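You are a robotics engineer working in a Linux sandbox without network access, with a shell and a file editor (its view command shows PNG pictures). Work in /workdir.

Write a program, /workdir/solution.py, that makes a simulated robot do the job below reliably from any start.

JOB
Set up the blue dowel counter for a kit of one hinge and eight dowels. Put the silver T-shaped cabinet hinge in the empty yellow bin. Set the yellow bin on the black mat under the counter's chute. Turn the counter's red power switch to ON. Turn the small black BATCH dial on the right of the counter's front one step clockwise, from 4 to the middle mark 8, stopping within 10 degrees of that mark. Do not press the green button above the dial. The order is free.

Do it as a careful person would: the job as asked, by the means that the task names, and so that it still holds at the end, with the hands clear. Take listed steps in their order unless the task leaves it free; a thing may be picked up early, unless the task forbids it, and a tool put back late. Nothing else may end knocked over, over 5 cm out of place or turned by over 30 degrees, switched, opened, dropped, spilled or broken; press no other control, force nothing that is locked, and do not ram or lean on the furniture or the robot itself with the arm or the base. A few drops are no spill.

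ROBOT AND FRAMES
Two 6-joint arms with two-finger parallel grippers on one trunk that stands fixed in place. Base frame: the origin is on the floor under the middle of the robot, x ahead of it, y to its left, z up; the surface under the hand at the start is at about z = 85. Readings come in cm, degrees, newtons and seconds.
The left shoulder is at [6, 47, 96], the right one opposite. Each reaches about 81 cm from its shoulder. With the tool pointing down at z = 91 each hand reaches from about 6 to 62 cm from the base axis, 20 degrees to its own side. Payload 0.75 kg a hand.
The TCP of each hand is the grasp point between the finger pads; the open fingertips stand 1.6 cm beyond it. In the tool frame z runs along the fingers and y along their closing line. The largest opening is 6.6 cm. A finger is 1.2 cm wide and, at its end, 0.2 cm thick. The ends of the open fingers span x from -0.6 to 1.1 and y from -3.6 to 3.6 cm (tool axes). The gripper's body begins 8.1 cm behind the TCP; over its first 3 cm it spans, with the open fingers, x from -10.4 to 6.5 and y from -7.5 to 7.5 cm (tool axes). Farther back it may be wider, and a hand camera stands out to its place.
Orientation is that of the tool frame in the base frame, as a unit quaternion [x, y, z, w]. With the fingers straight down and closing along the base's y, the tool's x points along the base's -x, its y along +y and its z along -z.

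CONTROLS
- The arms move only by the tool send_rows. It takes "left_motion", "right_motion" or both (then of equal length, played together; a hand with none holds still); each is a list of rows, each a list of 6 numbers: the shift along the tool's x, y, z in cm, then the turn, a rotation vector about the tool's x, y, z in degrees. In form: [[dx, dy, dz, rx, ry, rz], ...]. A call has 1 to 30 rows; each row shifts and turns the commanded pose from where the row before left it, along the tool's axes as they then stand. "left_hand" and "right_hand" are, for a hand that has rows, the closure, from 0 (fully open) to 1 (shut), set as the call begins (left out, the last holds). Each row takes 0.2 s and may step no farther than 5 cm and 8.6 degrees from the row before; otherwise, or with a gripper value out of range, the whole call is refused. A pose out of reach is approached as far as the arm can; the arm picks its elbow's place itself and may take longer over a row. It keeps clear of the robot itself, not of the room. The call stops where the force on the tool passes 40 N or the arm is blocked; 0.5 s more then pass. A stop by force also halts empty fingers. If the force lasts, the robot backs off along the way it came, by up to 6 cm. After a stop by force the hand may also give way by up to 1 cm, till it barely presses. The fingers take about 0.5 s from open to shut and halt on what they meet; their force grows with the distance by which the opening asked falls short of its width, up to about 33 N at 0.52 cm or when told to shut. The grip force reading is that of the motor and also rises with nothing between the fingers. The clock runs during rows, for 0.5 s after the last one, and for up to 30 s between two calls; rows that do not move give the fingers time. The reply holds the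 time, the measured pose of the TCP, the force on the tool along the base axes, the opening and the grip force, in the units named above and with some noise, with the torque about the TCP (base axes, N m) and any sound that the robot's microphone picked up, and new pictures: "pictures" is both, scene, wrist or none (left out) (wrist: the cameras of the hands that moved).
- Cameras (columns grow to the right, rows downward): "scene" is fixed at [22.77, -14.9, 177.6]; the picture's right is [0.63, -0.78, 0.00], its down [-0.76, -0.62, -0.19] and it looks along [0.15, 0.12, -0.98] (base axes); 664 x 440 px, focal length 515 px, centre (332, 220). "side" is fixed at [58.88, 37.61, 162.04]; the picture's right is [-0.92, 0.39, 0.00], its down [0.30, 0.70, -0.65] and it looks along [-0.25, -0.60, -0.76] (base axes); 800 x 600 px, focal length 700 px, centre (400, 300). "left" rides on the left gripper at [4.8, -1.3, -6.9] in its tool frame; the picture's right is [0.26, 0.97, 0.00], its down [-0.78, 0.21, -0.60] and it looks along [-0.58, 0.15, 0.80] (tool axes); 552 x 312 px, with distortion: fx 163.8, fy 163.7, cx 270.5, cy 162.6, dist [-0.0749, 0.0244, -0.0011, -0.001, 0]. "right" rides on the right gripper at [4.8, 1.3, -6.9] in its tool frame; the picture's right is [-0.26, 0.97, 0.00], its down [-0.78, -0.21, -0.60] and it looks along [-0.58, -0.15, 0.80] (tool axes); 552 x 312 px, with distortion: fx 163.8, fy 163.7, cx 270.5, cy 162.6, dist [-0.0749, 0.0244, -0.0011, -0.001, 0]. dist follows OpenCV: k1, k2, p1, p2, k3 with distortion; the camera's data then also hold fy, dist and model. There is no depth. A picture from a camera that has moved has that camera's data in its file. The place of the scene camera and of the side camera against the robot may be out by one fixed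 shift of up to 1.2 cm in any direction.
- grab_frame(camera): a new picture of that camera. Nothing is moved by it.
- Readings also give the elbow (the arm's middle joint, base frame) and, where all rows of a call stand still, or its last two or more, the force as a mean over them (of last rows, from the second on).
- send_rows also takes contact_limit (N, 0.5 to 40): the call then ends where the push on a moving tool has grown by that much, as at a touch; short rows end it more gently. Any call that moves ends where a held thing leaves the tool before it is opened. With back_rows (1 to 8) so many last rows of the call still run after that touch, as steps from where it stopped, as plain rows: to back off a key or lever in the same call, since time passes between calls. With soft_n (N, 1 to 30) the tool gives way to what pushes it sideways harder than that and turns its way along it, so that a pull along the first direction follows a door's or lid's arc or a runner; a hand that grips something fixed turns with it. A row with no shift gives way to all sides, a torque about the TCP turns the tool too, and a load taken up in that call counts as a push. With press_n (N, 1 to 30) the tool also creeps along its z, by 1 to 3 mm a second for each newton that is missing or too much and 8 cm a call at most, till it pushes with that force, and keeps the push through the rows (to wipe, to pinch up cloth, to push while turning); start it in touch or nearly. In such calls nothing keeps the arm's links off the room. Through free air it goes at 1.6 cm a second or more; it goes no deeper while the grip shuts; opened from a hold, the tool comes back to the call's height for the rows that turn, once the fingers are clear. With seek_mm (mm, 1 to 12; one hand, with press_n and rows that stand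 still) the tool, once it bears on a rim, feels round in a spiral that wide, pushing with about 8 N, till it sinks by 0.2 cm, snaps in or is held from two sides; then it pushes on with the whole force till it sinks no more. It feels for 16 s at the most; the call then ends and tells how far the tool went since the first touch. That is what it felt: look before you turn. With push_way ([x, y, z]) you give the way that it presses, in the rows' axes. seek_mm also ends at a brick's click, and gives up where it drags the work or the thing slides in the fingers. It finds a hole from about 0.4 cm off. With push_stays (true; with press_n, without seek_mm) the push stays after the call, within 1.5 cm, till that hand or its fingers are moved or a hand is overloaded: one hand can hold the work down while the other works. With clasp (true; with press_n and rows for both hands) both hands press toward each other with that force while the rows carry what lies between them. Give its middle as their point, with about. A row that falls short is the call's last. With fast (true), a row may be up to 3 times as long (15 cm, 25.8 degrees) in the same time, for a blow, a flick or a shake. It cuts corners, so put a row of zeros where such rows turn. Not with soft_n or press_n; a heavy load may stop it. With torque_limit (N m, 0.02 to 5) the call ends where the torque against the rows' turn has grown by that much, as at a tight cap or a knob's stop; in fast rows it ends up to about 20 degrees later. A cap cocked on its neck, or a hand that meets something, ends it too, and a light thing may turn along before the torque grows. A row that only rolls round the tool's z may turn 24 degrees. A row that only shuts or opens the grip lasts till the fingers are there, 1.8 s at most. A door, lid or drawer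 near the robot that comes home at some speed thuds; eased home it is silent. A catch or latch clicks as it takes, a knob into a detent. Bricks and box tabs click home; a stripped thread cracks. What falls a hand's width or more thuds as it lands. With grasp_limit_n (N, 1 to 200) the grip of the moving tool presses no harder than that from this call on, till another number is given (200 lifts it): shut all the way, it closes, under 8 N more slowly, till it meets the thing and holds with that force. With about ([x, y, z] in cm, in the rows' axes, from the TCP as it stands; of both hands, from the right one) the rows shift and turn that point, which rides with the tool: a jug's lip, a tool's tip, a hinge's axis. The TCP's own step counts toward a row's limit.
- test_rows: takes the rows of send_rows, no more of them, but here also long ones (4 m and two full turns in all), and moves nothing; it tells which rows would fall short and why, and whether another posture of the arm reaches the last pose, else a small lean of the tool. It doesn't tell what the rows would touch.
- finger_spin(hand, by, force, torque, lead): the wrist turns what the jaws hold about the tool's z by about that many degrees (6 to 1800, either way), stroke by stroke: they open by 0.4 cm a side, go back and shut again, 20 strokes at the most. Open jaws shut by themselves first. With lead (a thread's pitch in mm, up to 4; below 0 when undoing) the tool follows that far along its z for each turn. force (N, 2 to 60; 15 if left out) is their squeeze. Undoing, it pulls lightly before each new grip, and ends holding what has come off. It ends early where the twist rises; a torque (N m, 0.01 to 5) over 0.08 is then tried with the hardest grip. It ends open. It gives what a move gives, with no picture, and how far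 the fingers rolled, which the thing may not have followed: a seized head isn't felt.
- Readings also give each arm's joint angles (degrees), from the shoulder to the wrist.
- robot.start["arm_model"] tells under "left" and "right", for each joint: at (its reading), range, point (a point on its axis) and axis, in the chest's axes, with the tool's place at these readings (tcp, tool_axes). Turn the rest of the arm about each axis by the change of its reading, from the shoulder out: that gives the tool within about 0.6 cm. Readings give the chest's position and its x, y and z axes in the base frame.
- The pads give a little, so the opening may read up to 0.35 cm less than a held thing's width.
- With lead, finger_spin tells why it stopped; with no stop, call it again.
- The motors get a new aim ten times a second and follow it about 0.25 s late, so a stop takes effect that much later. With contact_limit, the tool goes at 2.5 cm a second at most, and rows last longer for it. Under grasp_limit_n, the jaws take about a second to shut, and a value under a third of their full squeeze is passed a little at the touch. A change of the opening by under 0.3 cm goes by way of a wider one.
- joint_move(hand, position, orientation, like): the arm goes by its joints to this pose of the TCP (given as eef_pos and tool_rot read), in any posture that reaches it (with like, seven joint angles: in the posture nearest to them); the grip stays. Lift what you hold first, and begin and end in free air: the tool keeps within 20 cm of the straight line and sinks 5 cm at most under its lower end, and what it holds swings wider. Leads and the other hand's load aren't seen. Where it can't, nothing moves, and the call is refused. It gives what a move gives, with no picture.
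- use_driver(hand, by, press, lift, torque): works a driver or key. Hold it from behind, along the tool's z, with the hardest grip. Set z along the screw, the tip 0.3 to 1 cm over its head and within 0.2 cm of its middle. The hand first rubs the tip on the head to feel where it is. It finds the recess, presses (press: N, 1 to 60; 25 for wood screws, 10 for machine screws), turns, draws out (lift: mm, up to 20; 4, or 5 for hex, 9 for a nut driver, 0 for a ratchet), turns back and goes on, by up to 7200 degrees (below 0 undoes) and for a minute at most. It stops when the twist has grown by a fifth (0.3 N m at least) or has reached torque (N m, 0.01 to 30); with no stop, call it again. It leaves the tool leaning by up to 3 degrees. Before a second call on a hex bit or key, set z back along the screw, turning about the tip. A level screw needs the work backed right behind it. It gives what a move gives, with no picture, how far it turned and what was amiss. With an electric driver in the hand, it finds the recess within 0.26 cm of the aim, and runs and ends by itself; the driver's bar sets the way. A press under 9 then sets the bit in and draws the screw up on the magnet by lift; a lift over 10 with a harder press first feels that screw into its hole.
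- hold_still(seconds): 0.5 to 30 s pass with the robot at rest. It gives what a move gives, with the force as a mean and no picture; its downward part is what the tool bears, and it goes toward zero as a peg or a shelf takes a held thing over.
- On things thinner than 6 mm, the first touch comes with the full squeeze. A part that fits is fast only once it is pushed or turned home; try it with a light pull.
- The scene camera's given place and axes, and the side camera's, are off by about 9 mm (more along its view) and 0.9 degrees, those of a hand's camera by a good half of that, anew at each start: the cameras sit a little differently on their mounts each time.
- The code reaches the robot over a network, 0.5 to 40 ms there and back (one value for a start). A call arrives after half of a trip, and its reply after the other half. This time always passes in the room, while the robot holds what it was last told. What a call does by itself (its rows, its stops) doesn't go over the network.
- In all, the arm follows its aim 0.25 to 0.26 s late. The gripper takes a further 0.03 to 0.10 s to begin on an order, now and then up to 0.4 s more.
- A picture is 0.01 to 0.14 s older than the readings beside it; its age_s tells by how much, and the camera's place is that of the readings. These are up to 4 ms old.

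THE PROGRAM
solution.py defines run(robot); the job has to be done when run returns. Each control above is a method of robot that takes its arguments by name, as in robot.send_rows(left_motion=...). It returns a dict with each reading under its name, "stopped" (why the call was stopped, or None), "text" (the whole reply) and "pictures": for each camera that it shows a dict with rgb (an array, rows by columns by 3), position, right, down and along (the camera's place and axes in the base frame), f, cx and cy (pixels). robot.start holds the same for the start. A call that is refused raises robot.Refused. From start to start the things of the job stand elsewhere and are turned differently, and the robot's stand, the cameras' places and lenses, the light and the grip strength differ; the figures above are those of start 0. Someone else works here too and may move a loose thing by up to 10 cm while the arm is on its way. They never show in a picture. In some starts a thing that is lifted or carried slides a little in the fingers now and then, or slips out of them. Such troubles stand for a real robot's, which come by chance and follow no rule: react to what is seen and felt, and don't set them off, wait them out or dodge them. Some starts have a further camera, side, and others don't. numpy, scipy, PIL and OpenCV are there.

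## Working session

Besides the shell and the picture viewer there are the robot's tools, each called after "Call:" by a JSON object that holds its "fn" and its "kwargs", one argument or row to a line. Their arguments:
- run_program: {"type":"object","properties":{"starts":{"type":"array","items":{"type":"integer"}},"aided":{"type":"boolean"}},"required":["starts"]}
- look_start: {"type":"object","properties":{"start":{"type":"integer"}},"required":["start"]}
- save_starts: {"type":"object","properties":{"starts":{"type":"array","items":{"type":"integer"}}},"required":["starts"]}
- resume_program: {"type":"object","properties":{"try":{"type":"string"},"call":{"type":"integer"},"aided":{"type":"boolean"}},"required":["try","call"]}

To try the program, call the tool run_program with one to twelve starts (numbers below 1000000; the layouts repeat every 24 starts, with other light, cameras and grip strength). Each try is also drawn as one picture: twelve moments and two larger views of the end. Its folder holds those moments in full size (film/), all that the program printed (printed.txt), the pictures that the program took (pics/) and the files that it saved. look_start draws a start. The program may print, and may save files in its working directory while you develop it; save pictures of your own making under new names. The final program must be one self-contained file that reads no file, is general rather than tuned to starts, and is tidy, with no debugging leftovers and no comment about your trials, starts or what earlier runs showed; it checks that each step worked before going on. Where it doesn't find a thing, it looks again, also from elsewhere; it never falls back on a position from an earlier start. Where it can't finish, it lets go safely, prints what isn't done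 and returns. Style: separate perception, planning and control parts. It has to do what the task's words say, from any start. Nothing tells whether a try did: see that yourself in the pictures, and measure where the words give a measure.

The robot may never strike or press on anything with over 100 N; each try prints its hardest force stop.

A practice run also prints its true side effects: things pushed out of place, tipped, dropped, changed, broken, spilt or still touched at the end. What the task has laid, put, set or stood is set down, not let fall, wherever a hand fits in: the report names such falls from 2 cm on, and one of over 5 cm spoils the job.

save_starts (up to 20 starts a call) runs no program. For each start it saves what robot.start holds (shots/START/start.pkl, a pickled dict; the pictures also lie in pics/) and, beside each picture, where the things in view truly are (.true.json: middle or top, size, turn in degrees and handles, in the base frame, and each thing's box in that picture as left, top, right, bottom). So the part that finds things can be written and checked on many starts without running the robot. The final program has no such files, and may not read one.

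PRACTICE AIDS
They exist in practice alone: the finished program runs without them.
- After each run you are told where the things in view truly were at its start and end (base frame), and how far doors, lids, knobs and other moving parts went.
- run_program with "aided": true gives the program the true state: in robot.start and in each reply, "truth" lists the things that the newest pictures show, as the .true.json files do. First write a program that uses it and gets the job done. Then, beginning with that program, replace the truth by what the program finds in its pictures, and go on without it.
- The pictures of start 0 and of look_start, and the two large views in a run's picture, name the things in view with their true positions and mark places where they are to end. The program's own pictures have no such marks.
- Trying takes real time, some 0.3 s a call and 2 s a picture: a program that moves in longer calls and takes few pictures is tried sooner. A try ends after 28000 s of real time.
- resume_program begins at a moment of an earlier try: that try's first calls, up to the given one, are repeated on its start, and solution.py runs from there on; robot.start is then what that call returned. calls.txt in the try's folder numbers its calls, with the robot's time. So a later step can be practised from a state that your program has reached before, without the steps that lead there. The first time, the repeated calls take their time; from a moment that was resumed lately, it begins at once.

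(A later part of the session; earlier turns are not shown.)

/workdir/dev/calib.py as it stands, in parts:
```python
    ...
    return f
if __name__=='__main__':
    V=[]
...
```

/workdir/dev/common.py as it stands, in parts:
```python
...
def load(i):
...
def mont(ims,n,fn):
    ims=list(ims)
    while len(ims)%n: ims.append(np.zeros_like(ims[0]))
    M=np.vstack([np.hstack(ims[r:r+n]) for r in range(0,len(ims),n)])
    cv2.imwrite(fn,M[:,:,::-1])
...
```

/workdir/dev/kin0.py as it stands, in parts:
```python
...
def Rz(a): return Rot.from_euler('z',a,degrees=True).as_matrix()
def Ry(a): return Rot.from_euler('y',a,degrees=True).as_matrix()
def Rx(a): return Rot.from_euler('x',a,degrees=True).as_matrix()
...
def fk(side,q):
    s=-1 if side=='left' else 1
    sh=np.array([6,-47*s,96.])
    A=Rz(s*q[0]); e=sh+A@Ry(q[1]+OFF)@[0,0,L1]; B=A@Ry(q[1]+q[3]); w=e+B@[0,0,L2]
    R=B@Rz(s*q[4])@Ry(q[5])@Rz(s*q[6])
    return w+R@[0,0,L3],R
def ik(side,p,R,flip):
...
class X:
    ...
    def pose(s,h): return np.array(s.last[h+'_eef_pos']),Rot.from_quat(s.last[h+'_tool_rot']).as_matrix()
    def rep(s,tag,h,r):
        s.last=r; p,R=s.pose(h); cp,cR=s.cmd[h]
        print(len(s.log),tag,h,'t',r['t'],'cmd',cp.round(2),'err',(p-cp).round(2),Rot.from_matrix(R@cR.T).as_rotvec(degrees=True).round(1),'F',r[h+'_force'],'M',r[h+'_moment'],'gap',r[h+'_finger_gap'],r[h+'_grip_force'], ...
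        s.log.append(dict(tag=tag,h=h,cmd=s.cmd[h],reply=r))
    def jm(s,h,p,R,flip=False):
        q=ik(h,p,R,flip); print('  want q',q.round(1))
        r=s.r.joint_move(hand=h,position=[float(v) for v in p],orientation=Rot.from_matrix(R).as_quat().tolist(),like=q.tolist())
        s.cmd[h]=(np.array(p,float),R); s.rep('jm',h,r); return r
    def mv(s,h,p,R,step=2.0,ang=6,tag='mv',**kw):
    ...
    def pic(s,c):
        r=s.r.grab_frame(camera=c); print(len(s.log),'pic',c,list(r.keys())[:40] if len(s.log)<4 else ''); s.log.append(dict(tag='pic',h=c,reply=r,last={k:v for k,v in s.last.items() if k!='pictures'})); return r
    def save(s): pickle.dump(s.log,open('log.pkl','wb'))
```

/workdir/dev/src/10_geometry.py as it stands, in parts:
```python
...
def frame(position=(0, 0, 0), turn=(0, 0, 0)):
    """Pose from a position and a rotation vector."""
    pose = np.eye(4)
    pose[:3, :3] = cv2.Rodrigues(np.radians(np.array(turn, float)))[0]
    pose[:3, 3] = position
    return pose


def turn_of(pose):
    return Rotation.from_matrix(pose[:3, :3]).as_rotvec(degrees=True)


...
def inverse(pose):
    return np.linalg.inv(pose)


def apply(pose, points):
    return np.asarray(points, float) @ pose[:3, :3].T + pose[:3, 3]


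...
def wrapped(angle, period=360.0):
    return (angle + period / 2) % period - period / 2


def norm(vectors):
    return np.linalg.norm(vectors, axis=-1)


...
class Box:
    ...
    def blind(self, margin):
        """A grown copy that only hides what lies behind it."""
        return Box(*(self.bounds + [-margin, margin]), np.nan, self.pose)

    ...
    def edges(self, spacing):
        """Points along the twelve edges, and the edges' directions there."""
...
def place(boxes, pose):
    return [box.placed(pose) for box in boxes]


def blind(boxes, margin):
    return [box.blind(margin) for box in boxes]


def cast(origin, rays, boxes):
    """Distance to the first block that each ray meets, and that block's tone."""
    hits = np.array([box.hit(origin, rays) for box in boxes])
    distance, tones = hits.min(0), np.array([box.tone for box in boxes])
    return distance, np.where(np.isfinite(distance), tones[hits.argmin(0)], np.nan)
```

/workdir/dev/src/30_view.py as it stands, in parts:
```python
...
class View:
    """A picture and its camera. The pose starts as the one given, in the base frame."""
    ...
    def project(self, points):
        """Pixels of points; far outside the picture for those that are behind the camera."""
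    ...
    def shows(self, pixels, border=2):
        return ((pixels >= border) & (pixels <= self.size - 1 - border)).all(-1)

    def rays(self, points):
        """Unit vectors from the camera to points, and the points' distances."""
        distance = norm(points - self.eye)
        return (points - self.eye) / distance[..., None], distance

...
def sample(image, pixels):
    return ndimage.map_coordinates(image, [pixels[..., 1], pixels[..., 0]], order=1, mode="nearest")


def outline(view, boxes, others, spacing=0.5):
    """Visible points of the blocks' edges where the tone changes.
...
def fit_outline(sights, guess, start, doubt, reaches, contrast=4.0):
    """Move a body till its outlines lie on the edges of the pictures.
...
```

```bash
cd /workdir/dev && cat > fing.py <<'E'
from common import *
from scipy.optimize import least_squares
exec(open('src/10_geometry.py').read()); exec(open('src/30_view.py').read())
L=pickle.load(open('../runs/003_start1/log.pkl','rb'))
obs=[('left',6.6,-1,[(187,59),(188,86),(0,425),(0,93)]),('left',6.6,1,[(418,113),(406,135),(448,415),(600,228)]),
('left',3.3,-1,[(876,73),(870,100),(760,408),(690,137)]),('left',3.3,1,[(998,99),(987,122),(1007,415),(1170,230)]),
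('right',6.6,-1,[(203,584),(217,611),(168,925),(10,700)]),('right',6.6,1,[(454,530),(452,560),(628,900),(620,557)]),
('right',3.3,-1,[(891,571),(901,598),(868,930),(700,710)]),('right',3.3,1,[(1019,544),(1021,574),(1150,925),(1240,603)])]
V={};M={}
for h in('left','right'):
    ms=[]
    for i in range(40):
        s,T=load(i); v=View(s['pictures'][h]); t=frame(s[h+'_eef_pos'],Rotation.from_quat(s[h+'_tool_rot']).as_rotvec(degrees=True))
        m=inverse(t)@v.given; ms.append(np.r_[m[:3,3],turn_of(m)])
    ms=np.array(ms); print(h,ms.mean(0).round(2),ms.std(0).round(3)); V[h]=v; M[h]=frame(ms.mean(0)[:3],ms.mean(0)[3:])
def res(x):
    w,ya,yb=x[:3]; dA=np.array([x[3],x[4],-1]); dB=np.array([x[5],x[6],-1]); r=[]
    for h,g,s,P in obs:
        d=x[7:13] if h=='left' else x[13:19]
        v=V[h]; v.pose=frame(d[:3])@M[h]@frame(turn=d[3:])
        P=np.array(P,float)%[630,477]/2.25-.5+[130,100]
        m=np.array([1,s,1]); A=np.array([w,g/2+ya,1.6]);B=np.array([-w,g/2+yb,1.6])
        r+=list(v.project(A*m)-P[0])+list(v.project(B*m)-P[1])
        for O,D,p in((B,dB,P[2]),(A,dA,P[3])):
            q=v.project((O+np.linspace(0,9,400)[:,None]*D)*m); k=min(398,norm(q-p).argmin()); t=q[k+1]-q[k]; t/=norm(t); r.append(t[0]*(p-q[k])[1]-t[1]*(p-q[k])[0])
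    return np.r_[r,x[7:10]/.5,x[10:13]/.5,x[13:16]/.5,x[16:19]/.5]
o=least_squares(res,np.r_[.5,.1,0,.4,.2,-.4,0,np.zeros(12)]); print(o.x.round(3),o.fun.round(1))
E
python3 fing.py
```

```text
left [  4.8   -1.26  -6.94 -31.2  -24.    72.44] [0.053 0.051 0.021 0.068 0.074 0.056]
right [  4.78   1.29  -6.93 -25.69 -33.39 100.81] [0.069 0.07  0.016 0.069 0.074 0.066]
[ 0.435  0.073  0.036  0.246  0.351 -0.332  0.09   0.428  0.254 -0.526
 -0.072 -0.113 -0.138  0.059 -0.303 -0.188  0.095  0.123 -0.371] [-1.  -0.5 -1.6  0.1  3.6 -0.4  0.8  0.1  0.4  0.5  1.  -1.1  0.  -0.4
  1.3 -0.3 -1.8 -1.7 -0.6  0.6 -0.5  1.2 -0.6  0.1  0.8  0.7  0.7 -0.5
 -2.6  1.2 -0.9 -0.5  0.  -0.4  0.7  0.7 -0.2  0.7  0.5  0.1  2.3 -2.3
 -0.7 -0.3 -0.1 -0.7  1.2 -2.5  0.9  0.5 -1.1 -0.1 -0.2 -0.3  0.1 -0.6
 -0.4  0.2  0.2 -0.7]
```

```bash
cd /workdir/dev && cat > src/20_shapes.py <<'E'
# -------------------------------------------------------------------- shapes

BLUE, GREY, WOOD, YELLOW = -0.28, 0.0, 0.23, 0.7

BENCH = Box((-23, 60), (-150, 150), (-5, 0), WOOD)
BODY = Box((0.05, 36), (-17, 17), (0, 26), BLUE)
HOPPER = Box((-1, 36), (-17, 17), (26, 52))
MAT = Box((-22, 0), (-9, 9), (0, 0.8), GREY)
CHUTE = Box((-12, 0.1), (-3, 3), (13, 16), GREY)
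DISPLAY = Box((-0.05, 0.1), (-7.45, 7.45), (19.85, 24.3), GREY)
PANELS = [Box((0, 0.1), (y - 4.05, y + 4.05), (9.95, 18.05), GREY) for y in (11.5, -11.5)]
KNOB_SPACES = [Box((-3, 0), (y - 1.7, y + 1.7), (12.3, 15.7)) for y in (11.5, -11.5)]
BUTTON = Box((-1.8, 0), (-15.5, -10.5), (19, 24.5))
LANDMARKS = [MAT, CHUTE, DISPLAY] + PANELS
BACKDROP = [BENCH, BODY, HOPPER, BUTTON] + KNOB_SPACES
STATION = LANDMARKS + BACKDROP

TIP = 1.6


def finger_boxes(gap):
    """The tapering fingers in the tool frame."""
    tiers = [(0.8, 0.7, 0.3, TIP), (1.3, 1.1, -1.2, 0.3), (1.9, 1.6, -3, -1.2), (2.9, 2.3, -8.1, -3)]
    return [Box((-half, half), sorted((side * gap / 2, side * (gap / 2 + thick))), (back, front))
            for side in (-1, 1) for half, thick, back, front in tiers]


def hand_boxes(side):
    """Rail, motor, bracket and camera of a gripper, in the tool frame."""
    camera = (-2.6, 0) if side == "left" else (0, 2.6)
    return [Box((-3, 3), (-7.5, 7.5), (-11, -8.1)), Box((-3, 3), (-3, 3), (-22, -11)),
            Box((-12, -5.5), (-2.7, 2.7), (-13.5, -9.5)), Box((-5.5, -3), (-1.5, 1.5), (-14, -11.5)),
            Box((3, 6.7), camera, (-9, -6.6))]


E
cat > src/32_register.py <<'E'
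def tone_marks(view, others):
    """Visible points of the counter and the bench before it, their tones, and weights that balance the tones."""
    front = np.array(list(itertools.product([0], np.arange(-16, 16.1, 1), np.arange(1.5, 26, 1))))
    bench = np.array(list(itertools.product(np.arange(-21, 0, 1.5), np.arange(-17.25, 18, 1.5), [0.8])))
    points = np.vstack([front, bench])
    tones = cast(view.eye, view.rays(points)[0], STATION + others)[1]
    kinds = np.where(points[:, 0] < 0, tones + 1, tones)
    keep = np.isfinite(tones)
    _, kind, counts = np.unique(kinds[keep], return_inverse=True, return_counts=True)
    return points[keep], tones[keep], 1 / (counts[kind] + 30.0)


def tone_match(view, points, tones, weights):
    """How well the picture has the expected tones at the points, from -1 to 1."""
    pixels = view.project(points)
    match = np.clip(2 - np.abs(sample(view.warmth, pixels) - tones) / 0.07, -1, 1)
    return (match * view.shows(pixels)) @ weights / weights.sum()


def register(view, guess, doubt, others, swing=0):
    """Set the view's pose from the counter's landmarks; swing is how far off the guess may aim."""
    view.pose = start = guess
    if swing:
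        points, tones, weights = tone_marks(view, others)
        aims = np.linspace(-swing, swing, 13)
        turns = [guess @ frame(turn=t) for t in itertools.product(aims, aims, aims[2::4])]
        moved = np.array([apply(guess @ inverse(turn), points) for turn in turns])
        start = turns[tone_match(view, moved, tones, weights).argmax()]
    image = view.rgb[..., 0] - view.rgb[..., 2]

    # Moving the camera from its guess is the same as moving the world the other way.
    def sights(pose):
        motion = pose @ inverse(guess)
        view.pose = inverse(motion) @ guess
        points, along = outline(view, LANDMARKS, BACKDROP + others)
        view.pose = guess
        return [(view, image, apply(motion, points), along @ motion[:3, :3].T)]

    fit = fit_outline(sights, guess, guess @ inverse(start) @ guess, doubt, (12, 9, 6, 4, 3, 2))
    view.pose = guess @ inverse(fit.pose) @ guess
    return fit


E
cat > t1.py <<'E'
from common import *
for f in sorted(glob.glob('src/*.py')): exec(open(f).read())
def draw(v,boxes,im,col,sc=1,off=(0,0)):
    for b in boxes:
        p,_=b.edges(0.15); px=(v.project(p)+.5-off)*sc
        for u in px[(abs(px)<3000).all(1)].astype(int):
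            if 0<=u[0]<im.shape[1] and 0<=u[1]<im.shape[0]: im[u[1],u[0]]=col
if __name__=='__main__':
  L=pickle.load(open('../runs/003_start1/log.pkl','rb'))
  C=frame([55.8,-5,85]); off={'left':[.43,.25,-.53],'right':[.06,-.3,-.19]}
  ims=[];ims2=[]
  for i,e in enumerate(L):
    if e['tag']!='pic': continue
    h=e['h']; v=View(e['reply']['pictures'][h]); g=inverse(C)@v.given
    if h in off:
        s=e['last']; t=inverse(C)@frame(s[h+'_eef_pos'],Rotation.from_quat(s[h+'_tool_rot']).as_rotvec(degrees=True)); gap=s[h+'_finger_gap']
        m=frame(off[h])@inverse(t)@g; g=t@m
        f=register(v,g,[1,1,1,4,4,4],blind(place(finger_boxes(gap),t),0.2),8)
        tt=v.pose@inverse(m); hh=h
        print(i,h,round(f.support,2),f.count,f.spread.round(2),'dpos',(tt[:3,3]-t[:3,3]).round(2),'drot world',turn_of(tt@inverse(t)).round(1),'tool',(inverse(t)@tt)[:3,3].round(2),turn_of(inverse(t)@tt).round(1))
        if i in(7,15,27,37):
            im=v.rgb.astype(np.uint8); p,a=outline(v,LANDMARKS,BACKDROP,0.3)
            for u in v.project(p).round().astype(int): im[u[1],u[0]]=(255,0,0)
            draw(v,place(finger_boxes(gap),tt),im,(0,255,0)); ims.append(cv2.resize(im,(750,424)))
    elif i in (12,13,22,23,42,43):
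        f=register(v,g,[1,1,1.5,.7,.7,.7],[],2)
        c=v.project(apply(tt,[-2,0,-8])).astype(int)-125+(0 if h=='side' else 42); n=250 if h=='side' else 166
        im=cv2.warpAffine((255*(v.rgb/255)**.6).astype(np.uint8),np.array([[500/n,0,-c[0]*500/n],[0,500/n,-c[1]*500/n]]),(500,500),flags=cv2.INTER_CUBIC)
        draw(v,place(hand_boxes(hh),tt),im,(255,0,0),500/n,c); draw(v,place(finger_boxes(gap),tt),im,(0,255,0),500/n,c); ims2.append(im)
  mont(ims,2,'m0.jpg'); mont(ims2,3,'m1.png')
E
time python3 t1.py
```

```text
7 left 0.92 286 [0.16 0.08 0.1  0.2  0.27 0.2 ] dpos [-0.47  0.29 -0.32] drot world [ 5.6 -0.3  1.2] tool [ 0.32  0.29 -0.47] [-1.3 -0.2  5.6]
9 left 0.84 148 [0.14 0.3  0.1  0.78 0.36 0.23] dpos [-0.6   0.23 -0.37] drot world [ 5.6 -0.7  1.5] tool [ 0.38  0.22 -0.59] [-1.6 -0.7  5.6]
11 left 0.89 135 [0.16 0.15 0.1  0.47 0.45 0.23] dpos [-0.57  0.02 -0.1 ] drot world [5.3 0.1 0.8] tool [ 0.07  0.09 -0.57] [-0.7 -0.5  5.3]
15 left 0.86 106 [0.12 0.2  0.07 0.65 0.42 0.35] dpos [-0.69  0.04  0.01] drot world [5.6 1.  0.3] tool [-0.03  0.03 -0.69] [-0.9  0.4  5.6]
17 left 0.85 96 [0.14 0.22 0.09 0.66 0.47 0.41] dpos [-0.71  0.05 -0.01] drot world [5.6 1.  0.2] tool [-0.02  0.05 -0.71] [-1.   0.5  5.6]
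19 left 0.86 103 [0.17 0.12 0.13 0.34 0.57 0.37] dpos [-0.63 -0.03 -0.1 ] drot world [5.2 0.3 0.9] tool [ 0.11  0.06 -0.63] [-0.9 -0.4  5.2]
21 left 0.84 98 [0.35 0.27 0.08 0.96 1.1  0.58] dpos [-0.61  0.22 -0.37] drot world [ 5.6 -0.7  1.5] tool [ 0.39  0.22 -0.6 ] [-1.6 -0.7  5.6]
27 right 0.85 260 [0.13 0.07 0.1  0.18 0.22 0.17] dpos [ 0.55 -1.42 -1.08] drot world [-2.1  2.9 -3.8] tool [ 1.07 -1.42  0.56] [ 3.8  2.9 -2.1]
29 right 0.71 105 [0.58 0.41 0.15 1.18 1.38 0.89] dpos [ 0.48 -1.54 -0.93] drot world [-1.5  2.4 -5. ] tool [ 0.94 -1.53  0.49] [ 5.   2.5 -1.5]
31 right 0.76 160 [0.1  0.11 0.06 0.25 0.26 0.23] dpos [ 0.49 -1.91 -0.75] drot world [-1.3  2.1 -5.1] tool [ 2.03 -0.29  0.5 ] [ 0.7  5.5 -1.3]
35 right 0.69 125 [0.11 0.15 0.05 0.48 0.36 0.38] dpos [ 0.49 -2.06 -0.85] drot world [-1.3  1.7 -5. ] tool [ 2.21 -0.29  0.52] [ 1.1  5.2 -1.2]
37 right 0.53 91 [0.13 0.22 0.09 0.64 0.42 0.52] dpos [ 0.52 -2.06 -0.85] drot world [-1.4  1.4 -5.2] tool [ 2.21 -0.27  0.52] [ 1.3  5.2 -1.4]
39 right 0.56 97 [0.09 0.35 0.13 1.36 0.29 0.27] dpos [ 0.55 -2.1  -0.85] drot world [-1.2  1.5 -4.6] tool [ 2.25 -0.29  0.56] [ 1.   4.8 -1.2]
41 right 0.75 87 [0.36 0.24 0.08 0.88 1.16 0.63] dpos [ 0.52 -1.69 -0.92] drot world [-1.3  2.5 -4.8] tool [ 0.94 -1.68  0.53] [ 4.8  2.6 -1.3]
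real	0m3.276s
user	0m4.257s
sys	0m0.216s
```

View /workdir/dev/m1.png

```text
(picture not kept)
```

```bash
cd /workdir/dev && cat kin0.py > ../solution.py; cat >> ../solution.py <<'E'
def run(robot):
    x=X(robot)
    try:
        T={t['name']:t for t in robot.start['truth']}
        m=T['dowel counter mat']['top']; C=np.array([m[0]+11,m[1],85])
        D=Ry(180)
        x.jm('left',[24,50,115],D); x.jm('right',[24,-50,115],D)
        x.pic('scene'); x.pic('side')
        for h,s,a0 in (('left',1,-45),('right',-1,-60)):
            w=np.array([24,50*s,135.])
            for a in (140,100):
                R=Ry(a); x.mv(h,w+20*R[:,2],R,step=3,pictures='wrist')
            x.mv(h,w+20*D[:,2],D,step=3)
            lean=Rz(-55*s)@Ry(-30)@Rz(55*s)
            x.jm(h,C+[-26,6*s,22],lean@D)
            x.mv(h,C+[-24,4*s,14],lean@D,pictures='wrist')
            for yaw,p in ((60,[-21,3,10]),(0,[-20,5,7]),(-60,[-21,6,10]),(-120,[-20,3,9]),(-180,[-19,5,10])):
                x.mv(h,C+np.array(p)*[1,s,1],lean@Rz(yaw*s)@D,pictures='wrist')
            for az,tl,yaw,p in ((0,35,-170,[-19,8,9]),(0,30,-60,[-21,9,10]),(0,5,0,[-28,14,12]),(90,30,-20,[-25,8,11]),(30,50,0,[-20,6,9])):
                x.mv(h,C+np.array(p)*[1,s,1],Rz(-az*s)@Ry(-tl)@Rz(az*s)@Rz(yaw*s)@D,pictures='wrist')
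            p,R=x.cmd[h]
            for d in ([0,0,.5],[0,0,1],[0,0,2],[0,0,4],[0,0,3.5],[0,0,3],[0,0,2],[0,0,0]): x.mv(h,p+d,R)
            x.mv(h,C+[-26,6*s,22],lean@D,step=3)
            x.jm(h,[24,50*s,115],D)
            F=Ry(90); k=C+[0,11.5*s,14]
            x.jm(h,[36,32*s,128],Ry(70),True)
            x.jm(h,k+[-20,0,6],F,True)
            x.mv(h,k+[-17,0,1],F,pictures='wrist')
            x.mv(h,k+[-12,0,1],Rx(a0)@F,pictures='wrist')
            x.mv(h,k+[-12,0,2],Rx(45)@F,pictures='wrist')
            x.mv(h,k+[-20,0,6],F)
            x.jm(h,[36,32*s,128],Ry(70),True)
            x.jm(h,[24,50*s,115],D)
    finally: x.save()
E
sed -i "s/^        print(len(s.log),tag,h,'t'.*/        if r['stopped']: print(len(s.log),tag,h,r['stopped'])/; s/; print('  want q',q.round(1))//; s/print(len(s.log),'pic',c,list(r.keys())\[:40\] if len(s.log)<4 else ''); //" ../solution.py
```

```text
(no output)
```

Call:
{"fn": "run_program", "kwargs": {
  "starts": [3,4,12,16],
  "aided": true
}}

```text
start 3: the program crashed; ended at 50 s after 30 calls; force stops 0; side effects: none; picture: runs/004_start3/film.png
truly, at the start (base frame, cm): cup hinge middle [42.3, -4.6, 86.5], turned -115.0 degrees; counting bin middle [47.8, 19.7, 87.5], turned 1.0 degrees; dowel counter mat top [44.8, -5.0, 85.8], turned -90.0 degrees; dowel counter power switch middle [54.5, 6.5, 99.0], turned to 0.0 degrees (shut 0.0, open 90.0); dowel counter batch dial middle [54.5, -16.5, 99.0], turned to 0.0 degrees (shut 0.0, open 120.0); dowel counter count button middle [54.8, -18.0, 107.5], slid to -0.0 (shut 0.0, open 0.5); cup hinge cup middle [44.5, 0.2, 86.5], turned to -0.0 degrees (shut 0.0, open 100.0); kit a bag middle [41.8, -37.0, 85.2]; angle bracket middle [37.2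, 40.0, 86.8], turned -147.0 degrees; angle bracket middle [44.2, 42.3, 86.8], turned -115.0 degrees; angle bracket middle [39.9, 44.1, 86.8], turned 25.0 degrees
truly, at the end (base frame, cm): cup hinge middle [42.3, -4.6, 86.5], turned -115.0 degrees; counting bin middle [47.8, 19.7, 87.5], turned 1.0 degrees; dowel counter mat top [44.8, -5.0, 85.8], turned -90.0 degrees; dowel counter power switch middle [54.5, 6.5, 99.0], turned to 0.0 degrees (shut 0.0, open 90.0); dowel counter batch dial middle [54.5, -16.5, 99.0], turned to 0.0 degrees (shut 0.0, open 120.0); counting scale article dial middle [38.6, 61.0, 93.8], turned to 0.0 degrees (shut 0.0, open 120.0); angle bracket middle [37.2, 40.0, 86.8], turned -147.0 degrees; angle bracket middle [39.9, 44.1, 86.8], turned 25.0 degrees; angle bracket middle [44.2, 42.3, 86.8], turned -115.0 degrees; kit a bag middle [41.8, -37.0, 85.2]; sealer arm middle [57.8, -68.8, 102.6], turned to -0.0 degrees (shut 0.0, open 24.0); scale pan middle [55.8, 70.0, 94.6], slid to -0.0 (shut -0.3, open 1.4)
truly, parts that move: dowel counter power switch turns from 0 (shut) to 90 (open) degrees: 0 at the start, 0 to 0 on the way, 0 at the end; dowel counter batch dial turns from 0 (shut) to 120 (open) degrees: 0 at the start, 0 to 0 on the way, 0 at the end; dowel counter count button slides from 0 (shut) to 5 (open) mm: -0 at the start, -0 to -0 on the way, -0 at the end; cup hinge cup turns from 0 (shut) to 100 (open) degrees: -0 at the start, -0 to -0 on the way, -0 at the end; counting scale article dial turns from 0 (shut) to 120 (open) degrees: 0 at the start, 0 to 0 on the way, 0 at the end; counting scale tare button slides from 0 (shut) to 5 (open) mm: -0 at the start, -0 to -0 on the way, -0 at the end; scale pan slides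 from -3 (shut) to 14 (open) mm: -0 at the start, -0 to -0 on the way, -0 at the end; sealer arm turns from 0 (shut) to 24 (open) degrees: -0 at the start, -0 to -0 on the way, -0 at the end
Traceback (most recent call last):
  File "solution.py", line 72, in run
    x.jm(h,[36,32*s,128],Ry(70),True)
    ~~~~^^^^^^^^^^^^^^^^^^^^^^^^^^^^^
  File "solution.py", line 33, in jm
    r=s.r.joint_move(hand=h,position=[float(v) for v in p],orientation=Rot.from_matrix(R).as_quat().tolist(),like=q.tolist())
Refused: it found no way there; nothing moved

start 4: the program crashed; ended at 50 s after 30 calls; force stops 0; side effects: none; picture: runs/004_start4/film.png
truly, at the start (base frame, cm): cup hinge middle [42.2, -5.0, 86.5], turned -175.0 degrees; counting bin middle [44.1, 24.0, 87.5], turned -84.0 degrees; dowel counter mat top [49.8, 0.0, 85.8], turned -90.0 degrees; dowel counter power switch middle [59.5, 11.5, 99.0], turned to 0.0 degrees (shut 0.0, open 90.0); dowel counter batch dial middle [59.5, -11.5, 99.0], turned to 0.0 degrees (shut 0.0, open 120.0); cup hinge cup middle [47.5, -4.5, 86.5], turned to -0.0 degrees (shut 0.0, open 100.0); dowel counter count button middle [59.8, -13.0, 107.5], slid to -0.0 (shut 0.0, open 0.5); angle bracket middle [42.2, 45.0, 86.8], turned -147.0 degrees; kit a bag middle [46.8, -32.0, 85.2]; angle bracket middle [49.2, 47.3, 86.8], turned -115.0 degrees; angle bracket middle [44.9, 49.1, 86.8], turned 25.0 degrees
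truly, at the end (base frame, cm): cup hinge middle [42.2, -5.0, 86.5], turned -175.0 degrees; counting bin middle [44.1, 24.0, 87.5], turned -84.0 degrees; dowel counter mat top [49.8, 0.0, 85.8], turned -90.0 degrees; dowel counter power switch middle [59.5, 11.5, 99.0], turned to 0.0 degrees (shut 0.0, open 90.0); dowel counter batch dial middle [59.5, -11.5, 99.0], turned to 0.0 degrees (shut 0.0, open 120.0); angle bracket middle [42.2, 45.0, 86.8], turned -147.0 degrees; angle bracket middle [44.9, 49.1, 86.8], turned 25.0 degrees; angle bracket middle [49.2, 47.3, 86.8], turned -115.0 degrees; kit a bag middle [46.8, -32.0, 85.2]; sealer arm middle [62.8, -63.8, 102.6], turned to -0.0 degrees (shut 0.0, open 24.0)
truly, parts that move: dowel counter power switch turns from 0 (shut) to 90 (open) degrees: 0 at the start, 0 to 0 on the way, 0 at the end; dowel counter batch dial turns from 0 (shut) to 120 (open) degrees: 0 at the start, 0 to 0 on the way, 0 at the end; cup hinge cup turns from 0 (shut) to 100 (open) degrees: -0 at the start, -0 to -0 on the way, -0 at the end; dowel counter count button slides from 0 (shut) to 5 (open) mm: -0 at the start, -0 to -0 on the way, -0 at the end; counting scale article dial turns from 0 (shut) to 120 (open) degrees: 0 at the start, 0 to 0 on the way, 0 at the end; sealer arm turns from 0 (shut) to 24 (open) degrees: -0 at the start, -0 to -0 on the way, -0 at the end; scale pan slides from -3 (shut) to 14 (open) mm: -0 at the start, -0 to -0 on the way, -0 at the end; counting scale tare button slides from 0 (shut) to 5 (open) mm: -0 at the start, -0 to -0 on the way, -0 at the end
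Traceback (most recent call last):
  File "solution.py", line 72, in run
    x.jm(h,[36,32*s,128],Ry(70),True)
    ~~~~^^^^^^^^^^^^^^^^^^^^^^^^^^^^^
  File "solution.py", line 33, in jm
    r=s.r.joint_move(hand=h,position=[float(v) for v in p],orientation=Rot.from_matrix(R).as_quat().tolist(),like=q.tolist())
Refused: it found no way there; nothing moved

start 12: the program crashed; ended at 50 s after 30 calls; force stops 0; side effects: none; picture: runs/004_start12/film.png
truly, at the start (base frame, cm): cup hinge middle [39.5, 2.1, 86.5], turned 20.0 degrees; counting bin middle [42.7, 24.9, 87.5], turned 176.0 degrees; dowel counter mat top [44.8, -5.0, 85.8], turned -90.0 degrees; dowel counter power switch middle [54.5, 6.5, 99.0], turned to 0.0 degrees (shut 0.0, open 90.0); dowel counter batch dial middle [54.5, -16.5, 99.0], turned to 0.0 degrees (shut 0.0, open 120.0); cup hinge cup middle [34.5, 0.4, 86.5], turned to -0.0 degrees (shut 0.0, open 100.0); dowel counter count button middle [54.8, -18.0, 107.5], slid to -0.0 (shut 0.0, open 0.5); angle bracket middle [37.2, 40.0, 86.8], turned -147.0 degrees; kit a bag middle [41.8, -37.0, 85.2]; angle bracket middle [44.2, 42.3, 86.8], turned -115.0 degrees; angle bracket middle [39.9, 44.1, 86.8], turned 25.0 degrees
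truly, at the end (base frame, cm): cup hinge middle [39.5, 2.1, 86.5], turned 20.0 degrees; counting bin middle [42.7, 24.9, 87.5], turned 176.0 degrees; dowel counter mat top [44.8, -5.0, 85.8], turned -90.0 degrees; dowel counter power switch middle [54.5, 6.5, 99.0], turned to 0.0 degrees (shut 0.0, open 90.0); dowel counter batch dial middle [54.5, -16.5, 99.0], turned to 0.0 degrees (shut 0.0, open 120.0); counting scale article dial middle [38.6, 61.0, 93.8], turned to 0.0 degrees (shut 0.0, open 120.0); angle bracket middle [37.2, 40.0, 86.8], turned -147.0 degrees; angle bracket middle [39.9, 44.1, 86.8], turned 25.0 degrees; angle bracket middle [44.2, 42.3, 86.8], turned -115.0 degrees; kit a bag middle [41.8, -37.0, 85.2]; sealer arm middle [57.8, -68.8, 102.6], turned to -0.0 degrees (shut 0.0, open 24.0); scale pan middle [55.8, 70.0, 94.6], slid to -0.0 (shut -0.3, open 1.4)
truly, parts that move: dowel counter power switch turns from 0 (shut) to 90 (open) degrees: 0 at the start, 0 to 0 on the way, 0 at the end; dowel counter batch dial turns from 0 (shut) to 120 (open) degrees: 0 at the start, 0 to 0 on the way, 0 at the end; cup hinge cup turns from 0 (shut) to 100 (open) degrees: -0 at the start, -0 to -0 on the way, -0 at the end; dowel counter count button slides from 0 (shut) to 5 (open) mm: -0 at the start, -0 to -0 on the way, -0 at the end; counting scale article dial turns from 0 (shut) to 120 (open) degrees: 0 at the start, 0 to 0 on the way, 0 at the end; counting scale tare button slides from 0 (shut) to 5 (open) mm: -0 at the start, -0 to -0 on the way, -0 at the end; scale pan slides from -3 (shut) to 14 (open) mm: -0 at the start, -0 to -0 on the way, -0 at the end; sealer arm turns from 0 (shut) to 24 (open) degrees: -0 at the start, -0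 to -0 on the way, -0 at the end
Traceback (most recent call last):
  File "solution.py", line 72, in run
    x.jm(h,[36,32*s,128],Ry(70),True)
    ~~~~^^^^^^^^^^^^^^^^^^^^^^^^^^^^^
  File "solution.py", line 33, in jm
    r=s.r.joint_move(hand=h,position=[float(v) for v in p],orientation=Rot.from_matrix(R).as_quat().tolist(),like=q.tolist())
Refused: it found no way there; nothing moved

start 16: the program crashed; ended at 49 s after 30 calls; force stops 0; side effects: none; picture: runs/004_start16/film.png
truly, at the start (base frame, cm): cup hinge middle [45.0, -2.5, 86.5], turned -160.0 degrees; counting bin middle [49.2, 21.6, 87.5], turned 128.0 degrees; dowel counter mat top [49.8, 0.0, 85.8], turned -90.0 degrees; dowel counter power switch middle [59.5, 11.5, 99.0], turned to 0.0 degrees (shut 0.0, open 90.0); dowel counter batch dial middle [59.5, -11.5, 99.0], turned to 0.0 degrees (shut 0.0, open 120.0); cup hinge cup middle [50.0, -0.8, 86.5], turned to -0.0 degrees (shut 0.0, open 100.0); dowel counter count button middle [59.8, -13.0, 107.5], slid to -0.0 (shut 0.0, open 0.5); angle bracket middle [42.2, 45.0, 86.8], turned -147.0 degrees; angle bracket middle [49.2, 47.3, 86.8], turned -115.0 degrees; angle bracket middle [44.9, 49.1, 86.8], turned 25.0 degrees; kit a bag middle [46.8, -32.0, 85.2]
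truly, at the end (base frame, cm): cup hinge middle [45.0, -2.5, 86.5], turned -160.0 degrees; counting bin middle [49.2, 21.6, 87.5], turned 128.0 degrees; dowel counter mat top [49.8, 0.0, 85.8], turned -90.0 degrees; dowel counter power switch middle [59.5, 11.5, 99.0], turned to 0.0 degrees (shut 0.0, open 90.0); dowel counter batch dial middle [59.5, -11.5, 99.0], turned to 0.0 degrees (shut 0.0, open 120.0); angle bracket middle [42.2, 45.0, 86.8], turned -147.0 degrees; angle bracket middle [44.9, 49.1, 86.8], turned 25.0 degrees; angle bracket middle [49.2, 47.3, 86.8], turned -115.0 degrees; kit a bag middle [46.8, -32.0, 85.2]; sealer arm middle [62.8, -63.8, 102.6], turned to -0.0 degrees (shut 0.0, open 24.0)
truly, parts that move: dowel counter power switch turns from 0 (shut) to 90 (open) degrees: 0 at the start, 0 to 0 on the way, 0 at the end; dowel counter batch dial turns from 0 (shut) to 120 (open) degrees: 0 at the start, 0 to 0 on the way, 0 at the end; cup hinge cup turns from 0 (shut) to 100 (open) degrees: -0 at the start, -0 to -0 on the way, -0 at the end; dowel counter count button slides from 0 (shut) to 5 (open) mm: -0 at the start, -0 to -0 on the way, -0 at the end; counting scale article dial turns from 0 (shut) to 120 (open) degrees: 0 at the start, 0 to 0 on the way, 0 at the end; sealer arm turns from 0 (shut) to 24 (open) degrees: -0 at the start, -0 to -0 on the way, -0 at the end; scale pan slides from -3 (shut) to 14 (open) mm: -0 at the start, -0 to -0 on the way, -0 at the end; counting scale tare button slides from 0 (shut) to 5 (open) mm: -0 at the start, -0 to -0 on the way, -0 at the end
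Traceback (most recent call last):
  File "solution.py", line 72, in run
    x.jm(h,[36,32*s,128],Ry(70),True)
    ~~~~^^^^^^^^^^^^^^^^^^^^^^^^^^^^^
  File "solution.py", line 33, in jm
    r=s.r.joint_move(hand=h,position=[float(v) for v in p],orientation=Rot.from_matrix(R).as_quat().tolist(),like=q.tolist())
Refused: it found no way there; nothing moved
```

```bash
cd /workdir/dev && python3 -c "
from kin0 import *
a=ik('left',[24,50,115],Ry(180),False)
for b in (ik('left',[36,32,128],Ry(70),True),ik('left',[35.8,6.5,105],Ry(90),True)):
    P=np.array([fk('left',a+(b-a)*t)[0] for t in np.linspace(0,1,11)]); d=P[-1]-P[0]
    t=np.clip((P-P[0])@d/(d@d),0,1); print(b.round(),np.linalg.norm(P-P[0]-t[:,None]*d,axis=1).max())
"
cat > src/31_fingers.py <<'E'
def fit_mount(views, mount, gap):
    """The hand camera's true pose in the tool frame, from the outline of the fingertips in its pictures."""
    points, along = [], []
    for side in (-1, 1):
        corners = np.array([(1.05, 0.95, -0.9), (0.44, 0.07, TIP), (-0.44, 0.04, TIP), (-1.77, 0.4, -2.4)])
        corners = (corners + [0, gap / 2, 0]) * [1, side, 1]
        for a, b in zip(corners, corners[1:]):
            points += list(np.linspace(a, b, 14)[2:-2])
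            along += [side * (b - a) / norm(b - a)] * 10
    points, along = np.array(points), np.array(along)
    for view in views:
        view.pose = mount

    def sights(pose):
        return [(view, np.clip(view.grey, 45, 200), apply(pose, points), along) for view in views]

    fits = [fit_outline(sights, np.eye(4), frame((x, y, 0)), (0.4, 0.4, 0.4, 0, 0, 0), (10, 6, 4, 2))
            for x in (-0.6, 0, 0.6) for y in (-0.5, 0, 0.5)]
    fit = max(fits, key=lambda f: f.count)
    return fit._replace(pose=inverse(fit.pose) @ mount)


E
cat > t2.py <<'E'
from t1 import *
import kin0,sys
def tool(s,h): return frame(s[h+'_eef_pos'],Rotation.from_quat(s[h+'_tool_rot']).as_rotvec(degrees=True))
D=[]
for st in (3,4,12,16):
    L=pickle.load(open(f'../runs/004_start{st}/log.pkl','rb')); s0,T=load(st); m=T['dowel counter mat']['top']; C=frame([m[0]+11,m[1],85]); h='left'
    W=[e for e in L if e['tag']=='mv' and e['reply'].get('pictures')]
    vs=[View(e['reply']['pictures'][h]) for e in W]; m0=inverse(tool(W[0]['reply'],h))@vs[0].given
    f=fit_mount(vs[:2],m0,6.6); f2=fit_mount(vs,m0,6.6); print(st,'mount',(f.pose-m0)[:3,3].round(2),round(f.support,2),(f2.pose-m0)[:3,3].round(2),round(f2.support,2)); m=f.pose
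    ims=[];d=[]
    for e,v in zip(W,vs):
        s=e['reply']; t=inverse(C)@tool(s,h)
        f=register(v,t@m,[1.5,1.5,1.5,4,4,4],blind(place(finger_boxes(6.6),t),0.2),10); tt=v.pose@inverse(m)
        if st in(3,12): print(' ',round(f.support,2),f.count,f.spread.round(1),'dpos',(tt[:3,3]-t[:3,3]).round(2),'rot',turn_of(tt@inverse(t)).round(1),np.array(s[h+'_joint angles'])[[0,1,3,4,5,6]].astype(int))
        im=v.rgb.astype(np.uint8); p,a=outline(v,LANDMARKS,BACKDROP,0.3)
        for u in v.project(p).round().astype(int): im[u[1],u[0]]=(255,0,0)
        ims.append(im); d.append((np.array(s[h+'_joint angles']),C@t,C@tt,f.support,f.count,f.spread))
    D.append(d)
    if st==3: mont(ims[1:],3,'m0.jpg')
    E=[]
    for a,b in zip(L,L[1:]):
        if b['tag']=='mv' and a['tag']!='pic':
            q=np.array(b['reply'][h+'_joint angles']); qc=kin0.ik(h,*b['cmd'],False); qa=kin0.ik(h,*a['cmd'],False); E.append(np.r_[wrapped(qc-q),wrapped(qc-qa)])
    E=np.array(E)[4:]
    print('   lag up',[round(np.median(E[E[:,7+j]>2,j]),2).item() for j in(0,1,3,4,5,6)],'down',[round(np.median(E[E[:,7+j]<-2,j]),2).item() for j in(0,1,3,4,5,6)])
    print('   z steps',[round(e['reply']['left_eef_pos'][2]-e['cmd'][0][2],2).item() for e in L[-11:-2]])
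pickle.dump(D,open('D.pkl','wb'))
E
python3 t2.py
```

```text
[ 53. -33.   0. 129.  62. -59. -69.] 8.454817334528906
[ 76.  22.   0. 102.  82. -79. -56.] 16.883520351269375
3 mount [-0.44  0.54  0.36] 0.67 [-0.47  0.57  0.29] 0.57
  0.0 0 [1.5 1.5 1.5 4.  4.  4. ] dpos [-0.  0. -0.] rot [-0. -0.  0.] [ -9 -29 100   6  71  -9]
  0.0 0 [1.5 1.5 1.5 4.  4.  4. ] dpos [ 0.  0. -0.] rot [0. 0. 0.] [ -9 -30 100  18  32 -17]
  0.9 303 [0.1 0.1 0.1 0.2 0.3 0.1] dpos [-1.13 -1.39  0.31] rot [-2.3 -1.9  1. ] [63 18 83 -5 49 65]
  0.87 130 [0.1 0.1 0.1 0.2 0.2 0.2] dpos [-0.97 -1.73  0.45] rot [-2.  -2.   0.4] [ 60  25  82  -4  44 122]
  0.85 159 [0.1 0.1 0.1 0.2 0.4 0.1] dpos [-1.22 -1.5   0.11] rot [-2.2 -1.7  0.5] [58 25 88 -3 37 60]
  0.81 152 [0.1 0.2 0.1 0.3 0.3 0.3] dpos [-0.97 -1.24  0.  ] rot [-1.1 -1.6  1.4] [58 22 89 -2 41  0]
  0.96 81 [0.2 0.3 0.3 0.8 0.5 0.3] dpos [-0.65 -1.34  0.01] rot [-1.5 -2.6  1.7] [ 59  26  81  -3  42 -58]
  0.95 54 [0.8 0.2 0.3 0.8 2.2 0.7] dpos [-0.43 -1.41  0.26] rot [-1.5 -3.1  1.6] [  57   26   83   -1   43 -121]
  0.96 97 [0.1 0.1 0.  0.3 0.4 0.2] dpos [-0.58 -1.72  0.32] rot [-3.6 -4.7 -0.3] [ 66  28  80 -35  61 -89]
  0.83 175 [0.2 0.1 0.1 0.2 0.4 0.2] dpos [-0.72 -1.49  0.11] rot [-2.2 -3.7  0.2] [ 66  27  81 -30  64  17]
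  0.98 108 [0.4 0.8 0.6 1.6 0.7 0.6] dpos [-0.3  -1.04  0.35] rot [-0.8 -2.8  1.4] [62 17 86 -4 75 62]
  0.83 186 [0.2 0.1 0.1 0.2 0.3 0.2] dpos [-0.94 -0.81 -0.72] rot [ 0.6 -2.6  1.8] [54 16 93 22 48 22]
  0.84 251 [0.1 0.1 0.  0.1 0.3 0.1] dpos [-2.22 -2.05  0.09] rot [-3.6  0.5 -3.3] [ 66  20 100 -61  30 113]
   lag up [0.33, -0.25, 0.08, 0.15, -0.17, 0.27] down [-0.24, -2.55, -0.97, -0.54, -0.09, -0.48]
   z steps [-0.55, -1.09, -1.68, -2.57, -2.86, -2.19, -1.51, -0.67, -0.21]
4 mount [-0.75 -0.11  0.39] 0.9 [-0.68 -0.14  0.11] 0.5
   lag up [0.34, -0.28, 0.03, -0.1, 0.24, 0.7] down [-0.11, -2.26, -1.35, -0.99, -0.14, -0.15]
   z steps [-0.08, -0.73, -1.44, -2.56, -2.7, -2.0, -1.33, -0.6, 0.01]
12 mount [-0.2   0.39  0.03] 0.93 [-0.19  0.4  -0.04] 0.63
  0.1 10 [1.3 1.4 1.4 2.9 2.5 1.9] dpos [-1.23 -2.38 -0.24] rot [-4.9  3.8 -8.7] [ -9 -29 100   6  70  -9]
  0.0 0 [1.5 1.5 1.5 4.  4.  4. ] dpos [ 0. -0. -0.] rot [ 0. -0.  0.] [ -9 -30 101  17  31 -16]
  0.92 331 [0.1 0.1 0.1 0.3 0.3 0.1] dpos [-0.08  0.5  -0.52] rot [ 1.1  1.  -1.1] [63 19 82 -5 49 66]
  0.91 94 [0.1 0.5 0.2 1.4 0.3 0.4] dpos [ 0.09  0.01 -0.13] rot [ 1.9  1.  -0.9] [ 60  25  82  -4  44 122]
  0.8 155 [0.1 0.1 0.  0.2 0.3 0.1] dpos [-0.04  0.55 -0.44] rot [ 0.9  1.  -0.8] [58 25 87 -2 37 59]
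  0.88 135 [0.1 0.1 0.1 0.3 0.3 0.3] dpos [ 0.14  0.91 -0.48] rot [ 0.7  1.3 -0.7] [58 22 88 -2 41  0]
  0.82 119 [0.1 0.1 0.1 0.3 0.3 0.3] dpos [ 0.69  0.82 -0.32] rot [ 0.9  1.  -1.3] [ 59  26  81  -3  42 -58]
  0.67 63 [0.7 0.3 0.4 0.7 1.8 0.7] dpos [ 1.58  0.48 -0.17] rot [ 0.9  0.7 -0.6] [  57   26   83   -2   42 -121]
  0.82 94 [0.2 0.2 0.2 0.4 0.5 0.2] dpos [ 0.61  0.93 -0.33] rot [ 0.7  1.4 -0.5] [ 66  28  80 -36  61 -89]
  0.94 129 [0.1 0.3 0.2 0.5 0.3 0.4] dpos [ 0.01  1.21 -0.11] rot [ 2.2  1.8 -0.6] [ 66  27  81 -30  64  16]
  0.97 110 [0.3 0.8 0.3 1.2 0.5 0.5] dpos [-0.12  0.34 -0.49] rot [ 1.5  1.4 -0.9] [62 17 87 -4 75 62]
  0.77 171 [0.3 0.2 0.1 0.4 0.4 0.3] dpos [-0.28  0.04 -0.4 ] rot [ 0.6  0.1 -0.8] [53 16 94 22 48 21]
  0.82 254 [0.1 0.1 0.1 0.2 0.2 0.1] dpos [ 0.5   0.82 -0.66] rot [1.8 0.4 0.4] [ 66  20 100 -60  30 113]
   lag up [0.23, -0.35, -0.12, -0.04, -0.05, 0.45] down [-0.04, -2.44, -0.67, -0.55, -0.29, -0.34]
   z steps [-0.46, -0.97, -1.43, -2.25, -2.98, -2.27, -1.7, -0.96, -0.17]
16 mount [-0.55 -0.49  0.12] 0.74 [-0.54 -0.48 -0.09] 0.59
   lag up [0.29, -0.16, 0.01, -0.29, 0.26, 0.51] down [-0.15, -2.46, -0.95, -0.93, -0.34, -0.36]
   z steps [-0.2, -0.86, -1.56, -2.54, -2.78, -2.09, -1.38, -0.56, -0.01]
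```

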